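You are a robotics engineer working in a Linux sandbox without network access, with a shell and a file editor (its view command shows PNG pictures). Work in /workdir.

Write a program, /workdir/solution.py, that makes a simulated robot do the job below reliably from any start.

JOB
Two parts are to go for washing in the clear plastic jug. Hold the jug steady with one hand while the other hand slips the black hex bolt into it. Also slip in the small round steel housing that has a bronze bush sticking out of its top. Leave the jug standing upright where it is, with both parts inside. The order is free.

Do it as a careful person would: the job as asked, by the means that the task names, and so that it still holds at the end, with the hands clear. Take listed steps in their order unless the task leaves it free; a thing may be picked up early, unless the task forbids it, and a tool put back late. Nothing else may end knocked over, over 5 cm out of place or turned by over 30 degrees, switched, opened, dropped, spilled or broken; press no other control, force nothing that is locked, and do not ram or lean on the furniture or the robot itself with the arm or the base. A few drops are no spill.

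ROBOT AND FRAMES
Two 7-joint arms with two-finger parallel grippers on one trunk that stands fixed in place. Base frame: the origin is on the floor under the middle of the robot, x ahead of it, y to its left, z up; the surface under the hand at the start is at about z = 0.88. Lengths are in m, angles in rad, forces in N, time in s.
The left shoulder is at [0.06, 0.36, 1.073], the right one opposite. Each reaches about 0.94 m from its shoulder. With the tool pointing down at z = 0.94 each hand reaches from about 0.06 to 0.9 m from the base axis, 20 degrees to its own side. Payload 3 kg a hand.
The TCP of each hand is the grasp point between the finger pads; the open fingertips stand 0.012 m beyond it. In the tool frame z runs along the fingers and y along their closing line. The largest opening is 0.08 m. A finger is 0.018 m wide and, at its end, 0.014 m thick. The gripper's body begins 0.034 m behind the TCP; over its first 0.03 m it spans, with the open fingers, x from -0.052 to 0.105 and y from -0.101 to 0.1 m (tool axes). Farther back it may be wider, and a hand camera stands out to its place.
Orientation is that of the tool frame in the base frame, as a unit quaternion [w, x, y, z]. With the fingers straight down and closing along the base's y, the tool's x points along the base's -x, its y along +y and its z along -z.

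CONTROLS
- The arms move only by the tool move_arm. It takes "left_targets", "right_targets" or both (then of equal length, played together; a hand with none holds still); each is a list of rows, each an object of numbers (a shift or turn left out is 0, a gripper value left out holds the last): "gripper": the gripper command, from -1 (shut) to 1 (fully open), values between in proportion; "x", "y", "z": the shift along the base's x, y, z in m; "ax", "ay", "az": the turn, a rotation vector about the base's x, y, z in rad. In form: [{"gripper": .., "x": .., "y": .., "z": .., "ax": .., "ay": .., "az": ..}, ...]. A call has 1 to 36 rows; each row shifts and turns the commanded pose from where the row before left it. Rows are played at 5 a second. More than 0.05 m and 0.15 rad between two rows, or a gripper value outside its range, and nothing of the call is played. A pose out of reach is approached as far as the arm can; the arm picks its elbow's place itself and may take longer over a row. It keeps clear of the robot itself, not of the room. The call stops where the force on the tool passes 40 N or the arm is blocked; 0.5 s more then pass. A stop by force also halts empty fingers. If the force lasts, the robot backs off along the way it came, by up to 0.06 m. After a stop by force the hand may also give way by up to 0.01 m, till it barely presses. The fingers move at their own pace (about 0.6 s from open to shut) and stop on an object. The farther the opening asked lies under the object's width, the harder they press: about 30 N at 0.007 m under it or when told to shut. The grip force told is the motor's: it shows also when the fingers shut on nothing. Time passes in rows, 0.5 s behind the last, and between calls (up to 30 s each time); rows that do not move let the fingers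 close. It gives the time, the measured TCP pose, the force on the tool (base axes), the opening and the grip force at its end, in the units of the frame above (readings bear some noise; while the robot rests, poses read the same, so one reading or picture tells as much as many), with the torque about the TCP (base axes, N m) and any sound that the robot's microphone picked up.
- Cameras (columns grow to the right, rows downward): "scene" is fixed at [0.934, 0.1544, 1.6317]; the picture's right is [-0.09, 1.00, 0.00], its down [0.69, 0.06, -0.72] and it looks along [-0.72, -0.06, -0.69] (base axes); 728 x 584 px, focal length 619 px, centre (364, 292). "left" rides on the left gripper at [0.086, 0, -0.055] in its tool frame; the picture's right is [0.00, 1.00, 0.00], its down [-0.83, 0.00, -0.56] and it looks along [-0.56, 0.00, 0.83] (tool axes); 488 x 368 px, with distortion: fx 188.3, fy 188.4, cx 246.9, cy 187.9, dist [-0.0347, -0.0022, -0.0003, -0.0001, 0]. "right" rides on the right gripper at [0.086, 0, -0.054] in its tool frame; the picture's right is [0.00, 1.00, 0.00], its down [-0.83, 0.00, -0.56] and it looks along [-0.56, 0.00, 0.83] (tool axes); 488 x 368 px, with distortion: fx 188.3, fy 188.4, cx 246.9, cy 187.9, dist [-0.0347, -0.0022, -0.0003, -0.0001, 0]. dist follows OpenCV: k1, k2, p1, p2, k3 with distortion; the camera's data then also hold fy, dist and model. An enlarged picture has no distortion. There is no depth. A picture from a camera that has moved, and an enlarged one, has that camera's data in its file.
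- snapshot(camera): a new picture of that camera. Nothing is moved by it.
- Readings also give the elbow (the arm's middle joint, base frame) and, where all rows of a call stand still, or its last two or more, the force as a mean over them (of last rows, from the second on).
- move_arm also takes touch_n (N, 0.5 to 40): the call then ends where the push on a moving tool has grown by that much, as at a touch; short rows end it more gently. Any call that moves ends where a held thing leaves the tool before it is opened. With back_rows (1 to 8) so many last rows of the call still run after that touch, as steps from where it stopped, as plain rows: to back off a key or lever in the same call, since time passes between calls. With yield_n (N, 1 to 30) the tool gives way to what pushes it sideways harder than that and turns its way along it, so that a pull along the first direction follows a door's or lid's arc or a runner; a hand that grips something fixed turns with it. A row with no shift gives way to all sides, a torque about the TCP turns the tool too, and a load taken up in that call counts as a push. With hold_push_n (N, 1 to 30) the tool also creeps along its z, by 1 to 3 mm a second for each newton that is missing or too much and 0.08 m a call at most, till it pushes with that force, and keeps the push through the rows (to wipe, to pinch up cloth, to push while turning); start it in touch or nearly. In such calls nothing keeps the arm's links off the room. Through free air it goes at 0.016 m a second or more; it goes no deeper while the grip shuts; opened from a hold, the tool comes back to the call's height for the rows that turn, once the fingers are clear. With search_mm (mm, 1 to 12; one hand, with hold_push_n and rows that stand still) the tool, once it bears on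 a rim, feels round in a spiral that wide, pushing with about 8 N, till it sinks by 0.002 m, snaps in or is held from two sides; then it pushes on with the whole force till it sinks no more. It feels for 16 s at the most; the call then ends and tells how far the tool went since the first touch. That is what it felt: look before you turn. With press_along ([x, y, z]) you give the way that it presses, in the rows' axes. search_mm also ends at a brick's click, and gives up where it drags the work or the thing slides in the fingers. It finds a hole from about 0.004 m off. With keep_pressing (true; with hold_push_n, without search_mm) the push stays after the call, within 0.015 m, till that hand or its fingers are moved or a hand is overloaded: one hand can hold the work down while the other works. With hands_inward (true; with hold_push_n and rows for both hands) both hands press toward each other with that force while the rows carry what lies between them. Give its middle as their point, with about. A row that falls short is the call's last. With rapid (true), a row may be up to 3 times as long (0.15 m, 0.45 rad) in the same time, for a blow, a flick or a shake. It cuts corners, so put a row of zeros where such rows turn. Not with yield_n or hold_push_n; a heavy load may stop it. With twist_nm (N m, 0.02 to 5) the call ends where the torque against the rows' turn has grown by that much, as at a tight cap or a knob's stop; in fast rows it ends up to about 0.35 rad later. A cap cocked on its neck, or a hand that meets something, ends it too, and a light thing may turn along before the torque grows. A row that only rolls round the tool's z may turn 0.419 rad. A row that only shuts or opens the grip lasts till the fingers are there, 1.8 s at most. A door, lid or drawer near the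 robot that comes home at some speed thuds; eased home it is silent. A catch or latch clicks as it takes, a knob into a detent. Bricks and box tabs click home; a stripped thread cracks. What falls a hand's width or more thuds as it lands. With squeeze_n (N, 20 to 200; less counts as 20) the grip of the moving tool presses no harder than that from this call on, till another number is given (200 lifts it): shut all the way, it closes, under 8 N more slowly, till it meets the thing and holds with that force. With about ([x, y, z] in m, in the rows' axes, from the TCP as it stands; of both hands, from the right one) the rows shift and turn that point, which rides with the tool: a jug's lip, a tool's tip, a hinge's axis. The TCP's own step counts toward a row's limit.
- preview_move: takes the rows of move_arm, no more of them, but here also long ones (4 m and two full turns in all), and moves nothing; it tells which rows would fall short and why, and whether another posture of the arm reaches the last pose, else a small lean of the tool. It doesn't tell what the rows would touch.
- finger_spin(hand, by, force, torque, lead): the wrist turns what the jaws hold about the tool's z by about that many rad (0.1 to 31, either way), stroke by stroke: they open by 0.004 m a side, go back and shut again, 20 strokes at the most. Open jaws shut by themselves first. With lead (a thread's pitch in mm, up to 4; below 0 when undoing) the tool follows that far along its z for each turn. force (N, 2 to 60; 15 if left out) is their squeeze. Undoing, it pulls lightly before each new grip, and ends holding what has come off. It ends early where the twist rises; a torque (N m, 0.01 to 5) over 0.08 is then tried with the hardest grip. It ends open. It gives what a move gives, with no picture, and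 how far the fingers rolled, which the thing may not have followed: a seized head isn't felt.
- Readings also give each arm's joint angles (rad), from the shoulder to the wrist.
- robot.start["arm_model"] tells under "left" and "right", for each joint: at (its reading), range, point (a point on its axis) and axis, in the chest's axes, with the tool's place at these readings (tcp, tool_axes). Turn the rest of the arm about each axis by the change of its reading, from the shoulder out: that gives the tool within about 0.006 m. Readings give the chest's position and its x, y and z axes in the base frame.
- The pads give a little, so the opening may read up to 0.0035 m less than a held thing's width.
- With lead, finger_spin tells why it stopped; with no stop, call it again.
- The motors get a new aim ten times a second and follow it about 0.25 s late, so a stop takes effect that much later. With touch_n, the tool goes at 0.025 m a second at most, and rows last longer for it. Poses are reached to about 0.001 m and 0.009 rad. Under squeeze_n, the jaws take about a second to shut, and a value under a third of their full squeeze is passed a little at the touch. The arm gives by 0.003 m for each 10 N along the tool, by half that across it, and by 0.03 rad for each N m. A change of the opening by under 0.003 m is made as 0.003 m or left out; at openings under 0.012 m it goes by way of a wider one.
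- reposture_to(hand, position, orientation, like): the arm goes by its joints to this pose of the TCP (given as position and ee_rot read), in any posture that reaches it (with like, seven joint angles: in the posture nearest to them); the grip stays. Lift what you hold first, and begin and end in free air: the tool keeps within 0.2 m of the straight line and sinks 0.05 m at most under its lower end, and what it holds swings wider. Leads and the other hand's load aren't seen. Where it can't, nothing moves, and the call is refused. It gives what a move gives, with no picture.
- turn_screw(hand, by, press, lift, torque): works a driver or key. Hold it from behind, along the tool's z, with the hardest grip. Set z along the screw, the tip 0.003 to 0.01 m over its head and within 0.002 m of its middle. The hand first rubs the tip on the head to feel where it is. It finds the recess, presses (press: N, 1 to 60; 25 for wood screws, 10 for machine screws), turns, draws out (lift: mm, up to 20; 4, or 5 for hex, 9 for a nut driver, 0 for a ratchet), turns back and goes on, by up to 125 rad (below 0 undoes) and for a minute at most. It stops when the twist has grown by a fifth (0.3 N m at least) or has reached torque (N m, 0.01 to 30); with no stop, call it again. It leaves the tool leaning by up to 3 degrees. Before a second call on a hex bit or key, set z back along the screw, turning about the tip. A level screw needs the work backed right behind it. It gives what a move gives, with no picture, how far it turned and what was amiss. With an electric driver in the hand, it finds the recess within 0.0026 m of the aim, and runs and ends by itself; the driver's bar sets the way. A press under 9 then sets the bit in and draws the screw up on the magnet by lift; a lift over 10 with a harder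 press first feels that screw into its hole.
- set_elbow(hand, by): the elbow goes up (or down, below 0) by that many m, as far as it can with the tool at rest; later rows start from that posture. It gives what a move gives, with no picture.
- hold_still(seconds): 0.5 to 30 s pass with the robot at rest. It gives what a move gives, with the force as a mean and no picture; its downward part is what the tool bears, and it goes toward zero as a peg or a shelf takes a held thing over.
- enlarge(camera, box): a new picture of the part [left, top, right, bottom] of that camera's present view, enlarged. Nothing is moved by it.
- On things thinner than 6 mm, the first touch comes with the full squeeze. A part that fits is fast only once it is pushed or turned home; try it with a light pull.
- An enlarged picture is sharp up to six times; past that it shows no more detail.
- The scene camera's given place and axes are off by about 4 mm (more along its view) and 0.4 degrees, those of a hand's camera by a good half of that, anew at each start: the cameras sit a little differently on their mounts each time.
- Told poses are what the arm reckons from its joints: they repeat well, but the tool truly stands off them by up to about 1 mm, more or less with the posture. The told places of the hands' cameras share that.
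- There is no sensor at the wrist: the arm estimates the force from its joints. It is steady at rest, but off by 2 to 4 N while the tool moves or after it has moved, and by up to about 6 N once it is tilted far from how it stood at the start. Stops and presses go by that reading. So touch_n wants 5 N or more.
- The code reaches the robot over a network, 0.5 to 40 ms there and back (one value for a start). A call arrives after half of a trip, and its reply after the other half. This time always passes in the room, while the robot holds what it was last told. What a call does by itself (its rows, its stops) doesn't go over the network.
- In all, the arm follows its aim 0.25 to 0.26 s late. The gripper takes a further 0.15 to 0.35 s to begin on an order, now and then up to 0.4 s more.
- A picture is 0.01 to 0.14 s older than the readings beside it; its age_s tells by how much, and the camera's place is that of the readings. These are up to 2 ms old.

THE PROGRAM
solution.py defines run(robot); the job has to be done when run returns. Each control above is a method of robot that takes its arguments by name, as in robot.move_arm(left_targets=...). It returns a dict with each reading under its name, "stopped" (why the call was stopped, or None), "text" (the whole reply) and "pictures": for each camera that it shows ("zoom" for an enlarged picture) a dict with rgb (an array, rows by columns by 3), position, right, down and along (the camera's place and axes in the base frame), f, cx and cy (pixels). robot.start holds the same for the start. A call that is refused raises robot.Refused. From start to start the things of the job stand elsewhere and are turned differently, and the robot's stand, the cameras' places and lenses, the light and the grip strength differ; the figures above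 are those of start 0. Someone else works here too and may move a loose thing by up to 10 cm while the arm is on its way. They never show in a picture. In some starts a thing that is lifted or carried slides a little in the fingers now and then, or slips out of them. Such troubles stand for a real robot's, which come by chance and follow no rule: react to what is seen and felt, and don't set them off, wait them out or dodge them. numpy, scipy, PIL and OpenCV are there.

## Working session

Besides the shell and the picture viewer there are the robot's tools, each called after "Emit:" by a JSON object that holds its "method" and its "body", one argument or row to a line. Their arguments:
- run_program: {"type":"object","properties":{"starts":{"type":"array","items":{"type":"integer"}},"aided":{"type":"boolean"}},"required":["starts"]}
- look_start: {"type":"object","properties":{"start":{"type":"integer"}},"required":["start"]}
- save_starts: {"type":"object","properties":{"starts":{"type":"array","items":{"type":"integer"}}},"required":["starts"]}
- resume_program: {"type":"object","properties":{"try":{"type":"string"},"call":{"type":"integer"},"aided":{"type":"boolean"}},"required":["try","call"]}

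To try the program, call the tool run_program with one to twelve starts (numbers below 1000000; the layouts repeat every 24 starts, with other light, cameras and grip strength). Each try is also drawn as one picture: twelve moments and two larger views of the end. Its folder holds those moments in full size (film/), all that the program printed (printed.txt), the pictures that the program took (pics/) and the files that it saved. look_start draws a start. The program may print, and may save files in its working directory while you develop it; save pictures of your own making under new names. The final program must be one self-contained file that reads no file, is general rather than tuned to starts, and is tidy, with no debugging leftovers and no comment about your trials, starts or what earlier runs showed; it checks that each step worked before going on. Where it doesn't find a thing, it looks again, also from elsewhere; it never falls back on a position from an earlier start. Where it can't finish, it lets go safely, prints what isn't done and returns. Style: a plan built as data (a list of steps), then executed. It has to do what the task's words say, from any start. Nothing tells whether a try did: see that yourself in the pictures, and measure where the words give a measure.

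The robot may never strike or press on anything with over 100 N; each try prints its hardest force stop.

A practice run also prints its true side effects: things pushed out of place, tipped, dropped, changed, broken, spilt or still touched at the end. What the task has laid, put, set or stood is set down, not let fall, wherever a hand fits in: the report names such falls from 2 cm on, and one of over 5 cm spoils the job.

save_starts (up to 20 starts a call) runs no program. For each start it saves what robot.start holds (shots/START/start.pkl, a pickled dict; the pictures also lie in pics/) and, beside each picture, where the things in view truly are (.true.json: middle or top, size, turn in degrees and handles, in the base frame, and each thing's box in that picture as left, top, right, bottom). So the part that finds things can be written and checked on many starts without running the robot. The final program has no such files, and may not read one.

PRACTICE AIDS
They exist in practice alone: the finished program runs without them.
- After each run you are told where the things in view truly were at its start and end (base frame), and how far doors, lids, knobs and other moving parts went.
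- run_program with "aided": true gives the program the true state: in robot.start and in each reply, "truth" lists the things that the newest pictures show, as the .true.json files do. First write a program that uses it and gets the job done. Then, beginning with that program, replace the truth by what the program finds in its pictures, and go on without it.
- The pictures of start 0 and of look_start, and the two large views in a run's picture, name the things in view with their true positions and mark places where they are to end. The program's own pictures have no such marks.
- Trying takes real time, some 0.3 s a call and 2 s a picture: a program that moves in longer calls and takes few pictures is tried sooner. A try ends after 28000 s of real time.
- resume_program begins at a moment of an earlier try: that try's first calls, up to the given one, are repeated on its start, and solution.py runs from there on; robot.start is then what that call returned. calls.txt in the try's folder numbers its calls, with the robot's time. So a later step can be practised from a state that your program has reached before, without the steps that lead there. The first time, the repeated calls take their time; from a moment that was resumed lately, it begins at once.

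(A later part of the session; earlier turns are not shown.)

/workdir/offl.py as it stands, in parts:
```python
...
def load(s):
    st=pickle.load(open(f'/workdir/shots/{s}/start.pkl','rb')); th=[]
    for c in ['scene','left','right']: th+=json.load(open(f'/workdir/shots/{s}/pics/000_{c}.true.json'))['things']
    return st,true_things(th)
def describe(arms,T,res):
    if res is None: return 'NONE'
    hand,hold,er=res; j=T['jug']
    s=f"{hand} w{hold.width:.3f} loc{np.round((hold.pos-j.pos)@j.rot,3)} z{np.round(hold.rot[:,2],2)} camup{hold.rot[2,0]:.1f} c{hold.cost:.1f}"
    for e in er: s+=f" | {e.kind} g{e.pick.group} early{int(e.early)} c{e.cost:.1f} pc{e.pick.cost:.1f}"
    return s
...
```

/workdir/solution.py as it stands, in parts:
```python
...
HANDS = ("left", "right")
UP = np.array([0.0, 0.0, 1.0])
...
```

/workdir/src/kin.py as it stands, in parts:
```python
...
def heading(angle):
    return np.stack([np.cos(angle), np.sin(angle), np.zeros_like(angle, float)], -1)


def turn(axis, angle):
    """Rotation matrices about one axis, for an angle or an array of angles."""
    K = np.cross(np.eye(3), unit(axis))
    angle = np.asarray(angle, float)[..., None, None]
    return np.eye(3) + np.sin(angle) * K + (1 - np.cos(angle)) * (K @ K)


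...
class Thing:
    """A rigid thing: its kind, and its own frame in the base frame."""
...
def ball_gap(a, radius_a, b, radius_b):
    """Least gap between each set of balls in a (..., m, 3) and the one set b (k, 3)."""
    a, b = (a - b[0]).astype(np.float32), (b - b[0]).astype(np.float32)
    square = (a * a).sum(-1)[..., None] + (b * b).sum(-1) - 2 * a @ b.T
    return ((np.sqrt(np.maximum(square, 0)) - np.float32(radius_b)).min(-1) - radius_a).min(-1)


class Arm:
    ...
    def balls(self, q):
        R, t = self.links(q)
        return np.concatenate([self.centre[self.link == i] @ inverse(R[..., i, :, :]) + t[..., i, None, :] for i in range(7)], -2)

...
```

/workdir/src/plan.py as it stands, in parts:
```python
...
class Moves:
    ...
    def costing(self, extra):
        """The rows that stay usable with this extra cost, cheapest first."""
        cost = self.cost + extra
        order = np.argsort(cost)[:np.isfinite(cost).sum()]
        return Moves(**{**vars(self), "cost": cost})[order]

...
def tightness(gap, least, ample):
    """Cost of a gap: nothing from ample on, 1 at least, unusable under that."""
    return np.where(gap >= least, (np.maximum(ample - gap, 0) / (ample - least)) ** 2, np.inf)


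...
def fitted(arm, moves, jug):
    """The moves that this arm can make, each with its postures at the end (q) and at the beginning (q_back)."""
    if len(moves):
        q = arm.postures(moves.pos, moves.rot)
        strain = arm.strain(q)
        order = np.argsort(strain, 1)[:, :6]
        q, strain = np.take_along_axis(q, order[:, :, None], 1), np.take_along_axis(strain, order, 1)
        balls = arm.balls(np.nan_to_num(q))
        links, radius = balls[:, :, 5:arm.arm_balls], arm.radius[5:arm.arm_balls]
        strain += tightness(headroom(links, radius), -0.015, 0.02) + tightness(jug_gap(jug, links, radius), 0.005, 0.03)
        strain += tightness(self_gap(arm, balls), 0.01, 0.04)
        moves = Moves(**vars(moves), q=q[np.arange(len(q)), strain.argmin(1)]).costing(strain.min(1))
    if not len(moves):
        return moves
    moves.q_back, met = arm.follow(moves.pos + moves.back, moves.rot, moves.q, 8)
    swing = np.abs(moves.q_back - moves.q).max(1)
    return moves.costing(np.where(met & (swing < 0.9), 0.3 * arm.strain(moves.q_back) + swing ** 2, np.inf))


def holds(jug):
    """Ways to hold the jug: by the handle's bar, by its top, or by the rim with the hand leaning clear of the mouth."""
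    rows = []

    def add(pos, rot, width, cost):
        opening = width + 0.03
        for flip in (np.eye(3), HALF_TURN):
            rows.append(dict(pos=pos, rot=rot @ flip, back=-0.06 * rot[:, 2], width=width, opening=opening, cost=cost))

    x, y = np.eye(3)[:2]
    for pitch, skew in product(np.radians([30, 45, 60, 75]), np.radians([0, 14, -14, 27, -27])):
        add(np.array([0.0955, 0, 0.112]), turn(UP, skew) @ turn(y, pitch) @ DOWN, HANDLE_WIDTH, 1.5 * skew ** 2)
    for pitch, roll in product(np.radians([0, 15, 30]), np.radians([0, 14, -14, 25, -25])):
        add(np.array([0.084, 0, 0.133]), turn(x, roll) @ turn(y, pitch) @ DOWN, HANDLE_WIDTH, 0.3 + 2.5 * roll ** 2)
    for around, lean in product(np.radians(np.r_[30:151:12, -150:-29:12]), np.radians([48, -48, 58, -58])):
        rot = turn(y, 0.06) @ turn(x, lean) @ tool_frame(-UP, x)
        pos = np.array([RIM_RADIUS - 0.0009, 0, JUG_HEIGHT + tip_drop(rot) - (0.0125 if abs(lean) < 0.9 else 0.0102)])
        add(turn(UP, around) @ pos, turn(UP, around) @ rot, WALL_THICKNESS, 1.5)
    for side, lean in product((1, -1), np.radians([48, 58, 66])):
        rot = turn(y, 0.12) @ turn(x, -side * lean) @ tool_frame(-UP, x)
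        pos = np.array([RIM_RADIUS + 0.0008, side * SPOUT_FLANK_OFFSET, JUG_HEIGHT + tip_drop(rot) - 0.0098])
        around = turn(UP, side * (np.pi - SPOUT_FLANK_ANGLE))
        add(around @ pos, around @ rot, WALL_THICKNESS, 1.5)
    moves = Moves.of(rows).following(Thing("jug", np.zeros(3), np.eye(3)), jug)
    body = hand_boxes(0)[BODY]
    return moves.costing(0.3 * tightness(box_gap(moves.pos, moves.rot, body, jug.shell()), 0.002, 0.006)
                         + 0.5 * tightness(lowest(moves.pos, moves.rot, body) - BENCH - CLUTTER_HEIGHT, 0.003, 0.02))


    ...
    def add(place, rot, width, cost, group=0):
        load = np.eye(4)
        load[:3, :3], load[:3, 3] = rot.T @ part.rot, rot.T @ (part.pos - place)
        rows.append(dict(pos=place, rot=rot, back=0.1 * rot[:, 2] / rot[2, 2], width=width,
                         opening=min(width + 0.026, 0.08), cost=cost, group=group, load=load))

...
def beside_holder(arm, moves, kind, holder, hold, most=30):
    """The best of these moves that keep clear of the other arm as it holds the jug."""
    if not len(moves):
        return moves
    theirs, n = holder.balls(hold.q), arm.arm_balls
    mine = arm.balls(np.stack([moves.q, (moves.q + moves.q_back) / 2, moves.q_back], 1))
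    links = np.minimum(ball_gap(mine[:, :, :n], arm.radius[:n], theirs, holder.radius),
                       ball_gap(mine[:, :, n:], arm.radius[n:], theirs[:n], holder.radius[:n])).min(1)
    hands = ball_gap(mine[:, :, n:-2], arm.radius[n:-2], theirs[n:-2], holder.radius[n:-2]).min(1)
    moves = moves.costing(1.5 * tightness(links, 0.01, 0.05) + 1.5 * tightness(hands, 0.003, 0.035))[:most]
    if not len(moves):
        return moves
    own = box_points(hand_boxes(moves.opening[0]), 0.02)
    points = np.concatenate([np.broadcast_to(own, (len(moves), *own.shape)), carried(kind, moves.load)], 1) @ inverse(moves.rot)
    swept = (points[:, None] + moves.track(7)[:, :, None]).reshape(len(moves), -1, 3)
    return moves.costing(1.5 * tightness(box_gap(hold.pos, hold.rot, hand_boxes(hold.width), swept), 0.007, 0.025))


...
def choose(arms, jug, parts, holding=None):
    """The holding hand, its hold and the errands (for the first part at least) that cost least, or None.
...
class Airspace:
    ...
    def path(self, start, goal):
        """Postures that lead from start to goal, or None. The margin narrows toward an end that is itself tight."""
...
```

```bash
cd /workdir; export OMP_NUM_THREADS=1 OPENBLAS_NUM_THREADS=1; python3 - <<'E'
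s=open('src/plan.py').read()
old=s[s.index("    for around, lean in product(np.radians(np.r_[30:151:12"):s.index("    for side, lean in product((1, -1)")]
s=s.replace(old,'')
s=s.replace("add(around @ pos, around @ rot, WALL_THICKNESS, 1.5)","add(around @ pos, around @ rot, WALL_THICKNESS, 2.5)")
s=s.replace("""    swing = np.abs(moves.q_back - moves.q).max(1)
""","""    moves.balls = arm.balls(np.stack([moves.q, (moves.q + moves.q_back) / 2, moves.q_back], 1))
    swing = np.abs(moves.q_back - moves.q).max(1)
""")
s=s.replace("""    mine = arm.balls(np.stack([moves.q, (moves.q + moves.q_back) / 2, moves.q_back], 1))
    links = np.minimum(ball_gap(mine[:, :, :n], arm.radius[:n], theirs, holder.radius),
                       ball_gap(mine[:, :, n:], arm.radius[n:], theirs[:n], holder.radius[:n])).min(1)
    hands = ball_gap(mine[:, :, n:-2], arm.radius[n:-2], theirs[n:-2], holder.radius[n:-2]).min(1)
    moves = moves.costing(1.5 * tightness(links, 0.01, 0.05) + 1.5 * tightness(hands, 0.003, 0.035))[:most]
""","""    hands = ball_gap(moves.balls[:, :, n:-2], arm.radius[n:-2], theirs[n:-2], holder.radius[n:-2]).min(1)
    moves = moves.costing(1.5 * tightness(hands, 0.003, 0.035))[:4 * most]
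    links = np.minimum(ball_gap(moves.balls[:, :, :n], arm.radius[:n], theirs, holder.radius),
                       ball_gap(moves.balls[:, :, n:], arm.radius[n:], theirs[:n], holder.radius[:n])).min(1)
    moves = moves.costing(1.5 * tightness(links, 0.01, 0.05))[:most]
""")
open('src/plan.py','w').write(s)
E
cat > /tmp/rnd.py <<'E'
import sys; sys.path.insert(0,'/workdir')
from offl import *
seed=int(sys.argv[1]); rng=np.random.default_rng(seed)
for k in range(int(sys.argv[2])):
    s=rng.integers(24); st,T=load(s); arms={h:Arm(st,h) for h in HANDS}
    j=T['jug']; 
    while 1:
        p=j.pos+heading(rng.uniform(0,7))*rng.uniform(0.04,0.1)
        if min(np.linalg.norm((p-T[n].pos)[:2]) for n in ('housing','bolt'))>0.11 and p[0]>0.4: break
    j=Thing('jug',p,turn(UP,rng.uniform(-0.5,0.5))@j.rot); T['jug']=j; t=time.time()
    res=choose(arms,j,[T['housing'],T['bolt']])
    print(s,np.round(p[:2],2),round(np.degrees(np.arctan2(j.rot[1,0],j.rot[0,0]))),describe(arms,T,res),f'{time.time()-t:.0f}s',flush=True)
E
(python3 offl.py $(seq 0 23) > /tmp/o1.txt &  python3 /tmp/rnd.py 1 40 > /tmp/o2.txt; wait); cat /tmp/o1.txt /tmp/o2.txt
```

```text
0 left w0.022 loc[0.095 0.    0.112] z[ 0.86  0.08 -0.5 ] camup0.9 c0.4 | housing g0 early0 c0.9 pc0.2 | bolt g0 early0 c0.5 pc0.1 4s
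1 left w0.022 loc[ 0.095 -0.     0.112] z[ 0.81  0.3  -0.5 ] camup0.9 c0.3 | housing g0 early1 c3.7 pc0.1 | bolt g0 early1 c3.2 pc0.1 2s
2 left w0.022 loc[0.095 0.    0.112] z[ 0.49 -0.12 -0.87] camup-0.5 c0.2 | housing g2 early0 c2.0 pc0.3 | bolt g0 early1 c3.5 pc0.1 4s
3 right w0.003 loc[-0.062  0.014  0.151] z[ 0.28  0.87 -0.4 ] camup0.9 c3.4 | housing g2 early0 c2.1 pc0.3 | bolt g0 early0 c2.0 pc1.1 3s
4 right w0.022 loc[ 0.095 -0.     0.112] z[ 0.82 -0.27 -0.5 ] camup0.9 c0.7 | housing g2 early0 c0.9 pc0.2 | bolt g0 early0 c0.5 pc0.1 6s
5 right w0.022 loc[0.095 0.    0.112] z[-0.6   0.62 -0.5 ] camup0.9 c0.6 | housing g2 early0 c0.7 pc0.1 | bolt g0 early0 c0.4 pc0.1 5s
6 right w0.022 loc[0.084 0.    0.133] z[-0.15  0.46 -0.88] camup-0.2 c1.1 | housing g5 early0 c2.3 pc0.8 | bolt g0 early0 c3.9 pc3.0 2s
7 left w0.022 loc[ 0.095 -0.     0.112] z[ 0.87 -0.   -0.5 ] camup0.9 c0.4 | housing g0 early1 c3.3 pc0.1 | bolt g0 early1 c3.1 pc0.1 4s
8 right w0.003 loc[-0.062  0.014  0.151] z[-0.63  0.66 -0.4 ] camup0.9 c3.0 | housing g2 early0 c2.1 pc0.3 | bolt g0 early0 c1.1 pc0.1 6s
9 right w0.022 loc[0.095 0.    0.112] z[ 0.47  0.18 -0.87] camup-0.5 c0.2 | housing g3 early0 c1.2 pc0.4 | bolt g0 early0 c5.2 pc4.4 6s
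10 left w0.022 loc[ 0.095 -0.     0.112] z[ 0.81  0.3  -0.5 ] camup0.9 c0.4 | housing g1 early0 c2.1 pc0.9 | bolt g0 early1 c3.1 pc0.1 3s
11 left w0.022 loc[ 0.095 -0.     0.112] z[ 0.47 -0.73 -0.5 ] camup0.9 c0.8 | housing g3 early0 c1.9 pc1.1 | bolt g0 early1 c2.9 pc0.1 5s
12 left w0.022 loc[ 0.095 -0.     0.112] z[ 0.87  0.02 -0.5 ] camup0.9 c0.6 | housing g0 early1 c3.3 pc0.1 | bolt g0 early1 c3.1 pc0.1 3s
13 left w0.022 loc[0.095 0.    0.112] z[ 0.82  0.27 -0.5 ] camup0.9 c0.4 | housing g0 early1 c3.4 pc0.1 | bolt g0 early1 c3.1 pc0.1 3s
14 left w0.022 loc[0.095 0.    0.112] z[-0.64 -0.58 -0.5 ] camup0.9 c0.2 | housing g2 early0 c0.8 pc0.2 | bolt g0 early1 c3.9 pc1.0 5s
15 left w0.022 loc[0.095 0.    0.112] z[ 0.71 -0.5  -0.5 ] camup0.9 c0.9 | housing g3 early0 c1.7 pc0.9 | bolt g0 early1 c2.9 pc0.1 5s
16 right w0.022 loc[0.084 0.    0.133] z[-0.21  0.44 -0.88] camup-0.2 c1.0 | housing g2 early0 c2.5 pc0.2 | bolt g0 early0 c1.9 pc1.1 3s
17 right w0.022 loc[0.095 0.    0.112] z[ 0.47  0.16 -0.87] camup-0.5 c0.4 | housing g2 early0 c1.2 pc0.2 | bolt g0 early0 c0.7 pc0.2 5s
18 left w0.022 loc[ 0.095 -0.     0.112] z[ 0.73 -0.46 -0.5 ] camup0.9 c0.9 | housing g4 early0 c3.4 pc2.2 | bolt g0 early1 c3.2 pc0.1 3s
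19 left w0.022 loc[ 0.095 -0.     0.112] z[ 0.37 -0.33 -0.87] camup-0.5 c0.3 | housing g3 early1 c3.6 pc0.4 | bolt g0 early0 c0.7 pc0.1 5s
20 right w0.022 loc[ 0.095 -0.     0.112] z[-0.74  0.45 -0.5 ] camup0.9 c0.6 | housing g2 early0 c0.8 pc0.3 | bolt g0 early0 c0.7 pc0.4 5s
21 right w0.003 loc[-0.062  0.014  0.151] z[-0.84  0.35 -0.4 ] camup0.9 c2.6 | housing g2 early0 c2.0 pc0.3 | bolt g0 early0 c0.9 pc0.1 7s
22 right w0.022 loc[0.095 0.    0.112] z[-0.5   0.07 -0.87] camup-0.5 c0.3 | housing g2 early0 c1.3 pc0.2 | bolt g0 early1 c4.1 pc1.0 5s
23 left w0.003 loc[-0.062 -0.014  0.151] z[ 0.45 -0.8  -0.4 ] camup0.9 c2.9 | housing g4 early0 c4.7 pc2.0 | bolt g0 early1 c4.0 pc0.1 2s
11 [ 0.76 -0.1 ] 176 left w0.022 loc[0.095 0.    0.112] z[ 0.74 -0.45 -0.5 ] camup0.9 c1.0 | housing g3 early0 c2.1 pc1.1 | bolt g0 early1 c3.1 pc0.1 3s
12 [ 0.72 -0.11] -160 left w0.022 loc[ 0.095 -0.     0.112] z[ 0.81  0.29 -0.5 ] camup0.9 c0.3 | housing g1 early1 c4.5 pc1.1 | bolt g0 early1 c3.1 pc0.1 4s
6 [ 0.67 -0.14] 1 right w0.022 loc[ 0.084 -0.     0.133] z[-0.26  0.41 -0.88] camup-0.2 c1.3 | housing g4 early0 c2.6 pc1.2 2s
9 [ 0.56 -0.13] -156 right w0.022 loc[0.095 0.    0.112] z[ 0.46  0.2  -0.87] camup-0.5 c0.5 | housing g1 early0 c1.1 pc0.1 | bolt g0 early0 c0.5 pc0.1 6s
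2 [ 0.69 -0.05] 174 left w0.022 loc[0.095 0.    0.112] z[ 0.47 -0.17 -0.87] camup-0.5 c0.2 | housing g2 early0 c1.3 pc0.4 | bolt g0 early1 c4.0 pc0.8 5s
7 [ 0.75 -0.06] -166 right w0.022 loc[ 0.095 -0.     0.112] z[ 0.44  0.24 -0.87] camup-0.5 c0.2 | housing g5 early0 c2.6 pc0.7 | bolt g0 early1 c3.7 pc0.1 3s
1 [ 0.69 -0.16] -134 right w0.022 loc[0.095 0.    0.112] z[ 0.25  0.83 -0.5 ] camup0.9 c0.6 | housing g2 early0 c1.5 pc0.3 | bolt g0 early0 c0.6 pc0.1 4s
6 [ 0.73 -0.18] -27 right w0.022 loc[ 0.084 -0.     0.133] z[-0.05  0.48 -0.88] camup-0.2 c1.0 | housing g5 early0 c2.4 pc0.8 | bolt g0 early0 c1.0 pc0.1 2s
17 [ 0.71 -0.05] 163 right w0.003 loc[-0.062 -0.014  0.151] z[-0.28  0.87 -0.4 ] camup0.9 c3.0 | housing g2 early0 c1.9 pc0.3 | bolt g0 early0 c2.1 pc1.2 3s
3 [ 0.63 -0.13] 23 right w0.003 loc[-0.062  0.014  0.151] z[ 0.18  0.9  -0.4 ] camup0.9 c3.7 | housing g2 early0 c2.1 pc0.3 | bolt g0 early0 c1.0 pc0.1 3s
18 [ 0.85 -0.1 ] 173 left w0.022 loc[ 0.095 -0.     0.112] z[ 0.81 -0.32 -0.5 ] camup0.9 c0.7 | housing g2 early0 c3.7 pc0.2 | bolt g0 early1 c6.7 pc0.1 2s
22 [ 0.58 -0.14] -8 right w0.022 loc[0.095 0.    0.112] z[-0.41  0.28 -0.87] camup-0.5 c0.5 | housing g2 early0 c1.2 pc0.2 | bolt g0 early0 c3.3 pc2.7 4s
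8 [ 0.4  -0.09] 92 left w0.022 loc[ 0.095 -0.     0.112] z[ 0.25 -0.83 -0.5 ] camup0.9 c1.0 | housing g2 early1 c3.3 pc0.2 | bolt g0 early0 c0.6 pc0.3 6s
20 [ 0.54 -0.09] 7 right w0.022 loc[0.095 0.    0.112] z[-0.47  0.18 -0.87] camup-0.5 c0.6 | housing g2 early0 c1.3 pc0.3 2s
18 [ 0.8  -0.04] 157 left w0.022 loc[ 0.095 -0.     0.112] z[ 0.4  -0.3  -0.87] camup-0.5 c0.2 | housing g5 early0 c2.3 pc0.8 | bolt g0 early1 c4.1 pc0.6 3s
18 [ 0.86 -0.07] -164 left w0.022 loc[ 0.095 -0.     0.112] z[ 0.87  0.03 -0.5 ] camup0.9 c0.6 | housing g4 early0 c7.7 pc2.1 2s
20 [ 0.44 -0.18] -32 right w0.022 loc[0.095 0.    0.112] z[-0.73  0.46 -0.5 ] camup0.9 c0.2 | housing g0 early0 c0.8 pc0.1 | bolt g0 early0 c0.4 pc0.1 4s
21 [ 0.44 -0.22] 121 left w0.022 loc[0.095 0.    0.112] z[ 0.74 -0.46 -0.5 ] camup0.9 c1.3 | housing g3 early0 c1.2 pc0.4 | bolt g0 early0 c0.5 pc0.1 5s
23 [ 0.78 -0.14] 12 left w0.003 loc[-0.062 -0.014  0.151] z[ 0.67 -0.62 -0.4 ] camup0.9 c3.1 | housing g0 early1 c7.0 pc0.1 | bolt g0 early1 c5.3 pc0.1 2s
6 [ 0.75 -0.09] -15 right w0.022 loc[0.084 0.    0.133] z[ 0.11  0.41 -0.91] camup0.0 c1.0 | housing g4 early0 c4.4 pc1.2 | bolt g0 early0 c2.1 pc0.9 2s
8 [ 0.55 -0.05] 102 right w0.003 loc[-0.062  0.014  0.151] z[-0.84  0.35 -0.4 ] camup0.9 c2.7 | housing g2 early0 c2.0 pc0.3 | bolt g0 early0 c1.6 pc0.8 6s
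21 [ 0.54 -0.18] 111 right w0.003 loc[-0.062  0.014  0.151] z[-0.89  0.21 -0.4 ] camup0.9 c2.8 | housing g2 early0 c2.0 pc0.3 | bolt g0 early0 c0.9 pc0.1 6s
6 [ 0.74 -0.15] 5 right w0.003 loc[-0.062  0.014  0.151] z[ 0.45  0.8  -0.4 ] camup0.9 c3.4 | housing g5 early0 c4.7 pc0.8 | bolt g0 early0 c3.0 pc1.1 2s
5 [0.45 0.03] -84 right w0.022 loc[0.095 0.    0.112] z[-0.06  0.5  -0.87] camup-0.5 c0.2 | housing g2 early0 c1.0 pc0.2 | bolt g0 early0 c0.7 pc0.3 4s
0 [0.45 0.07] 157 right w0.022 loc[0.095 0.    0.112] z[ 0.85 -0.14 -0.5 ] camup0.9 c0.8 | housing g3 early0 c1.1 pc0.4 | bolt g0 early0 c1.5 pc1.1 5s
16 [ 0.63 -0.  ] -30 right w0.022 loc[0.095 0.    0.112] z[-0.28  0.42 -0.87] camup-0.5 c0.5 | housing g2 early0 c0.9 pc0.2 2s
8 [ 0.46 -0.12] 99 left w0.022 loc[0.095 0.    0.112] z[ 0.34 -0.8  -0.5 ] camup0.9 c1.0 | housing g2 early1 c3.3 pc0.2 | bolt g0 early0 c1.1 pc0.7 6s
15 [ 0.7  -0.21] 150 left w0.022 loc[ 0.095 -0.     0.112] z[ 0.62 -0.6  -0.5 ] camup0.9 c0.8 | housing g3 early0 c1.6 pc0.8 | bolt g0 early1 c2.9 pc0.1 5s
23 [ 0.79 -0.12] -20 left w0.003 loc[-0.062 -0.014  0.151] z[ 0.23 -0.88 -0.4 ] camup0.9 c2.8 | housing g5 early0 c3.1 pc0.9 | bolt g0 early1 c3.9 pc0.1 2s
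13 [ 0.76 -0.16] 170 left w0.022 loc[0.095 0.    0.112] z[ 0.69 -0.52 -0.5 ] camup0.9 c1.0 | housing g3 early0 c2.7 pc1.7 | bolt g0 early1 c3.0 pc0.1 3s
22 [ 0.52 -0.17] -1 right w0.022 loc[0.095 0.    0.112] z[-0.76  0.41 -0.5 ] camup0.9 c0.8 | housing g2 early0 c1.1 pc0.2 | bolt g0 early0 c0.7 pc0.3 4s
18 [ 0.7  -0.11] 172 left w0.022 loc[ 0.095 -0.     0.112] z[ 0.86  0.1  -0.5 ] camup0.9 c0.4 | housing g0 early1 c3.3 pc0.1 | bolt g0 early1 c4.0 pc1.0 4s
5 [ 0.5  -0.06] -81 right w0.022 loc[ 0.095 -0.     0.112] z[-0.51  0.7  -0.5 ] camup0.9 c0.5 | housing g2 early0 c0.8 pc0.2 | bolt g0 early0 c0.8 pc0.4 4s
14 [ 0.45 -0.1 ] 20 left w0.022 loc[0.095 0.    0.112] z[-0.59 -0.63 -0.5 ] camup0.9 c0.5 | housing g2 early0 c0.8 pc0.2 | bolt g0 early1 c2.9 pc0.1 6s
1 [ 0.76 -0.08] -171 right w0.022 loc[0.095 0.    0.112] z[ 0.46  0.2  -0.87] camup-0.5 c0.2 | housing g5 early0 c3.4 pc0.7 | bolt g0 early0 c3.2 pc1.6 3s
4 [ 0.5  -0.12] 178 right w0.022 loc[ 0.095 -0.     0.112] z[ 0.48 -0.14 -0.87] camup-0.5 c0.4 | housing g3 early0 c1.1 pc0.3 | bolt g0 early0 c0.7 pc0.1 6s
3 [ 0.7  -0.11] 41 right w0.003 loc[-0.062  0.014  0.151] z[-0.1   0.91 -0.4 ] camup0.9 c2.8 | housing g5 early0 c2.4 pc0.8 | bolt g0 early0 c1.0 pc0.1 3s
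18 [ 0.79 -0.19] 151 left w0.022 loc[ 0.095 -0.     0.112] z[ 0.28 -0.42 -0.87] camup-0.5 c0.4 | housing g4 early0 c2.7 pc1.7 | bolt g0 early1 c3.1 pc0.1 4s
2 [0.74 0.  ] -180 right w0.022 loc[0.095 0.    0.112] z[ 0.48  0.12 -0.87] camup-0.5 c0.2 | housing g5 early0 c2.8 pc1.1 | bolt g0 early1 c3.8 pc0.1 4s
11 [ 0.75 -0.16] 165 left w0.022 loc[ 0.095 -0.     0.112] z[ 0.65 -0.57 -0.5 ] camup0.9 c1.0 | housing g3 early0 c1.4 pc0.6 | bolt g0 early1 c3.0 pc0.1 4s
```

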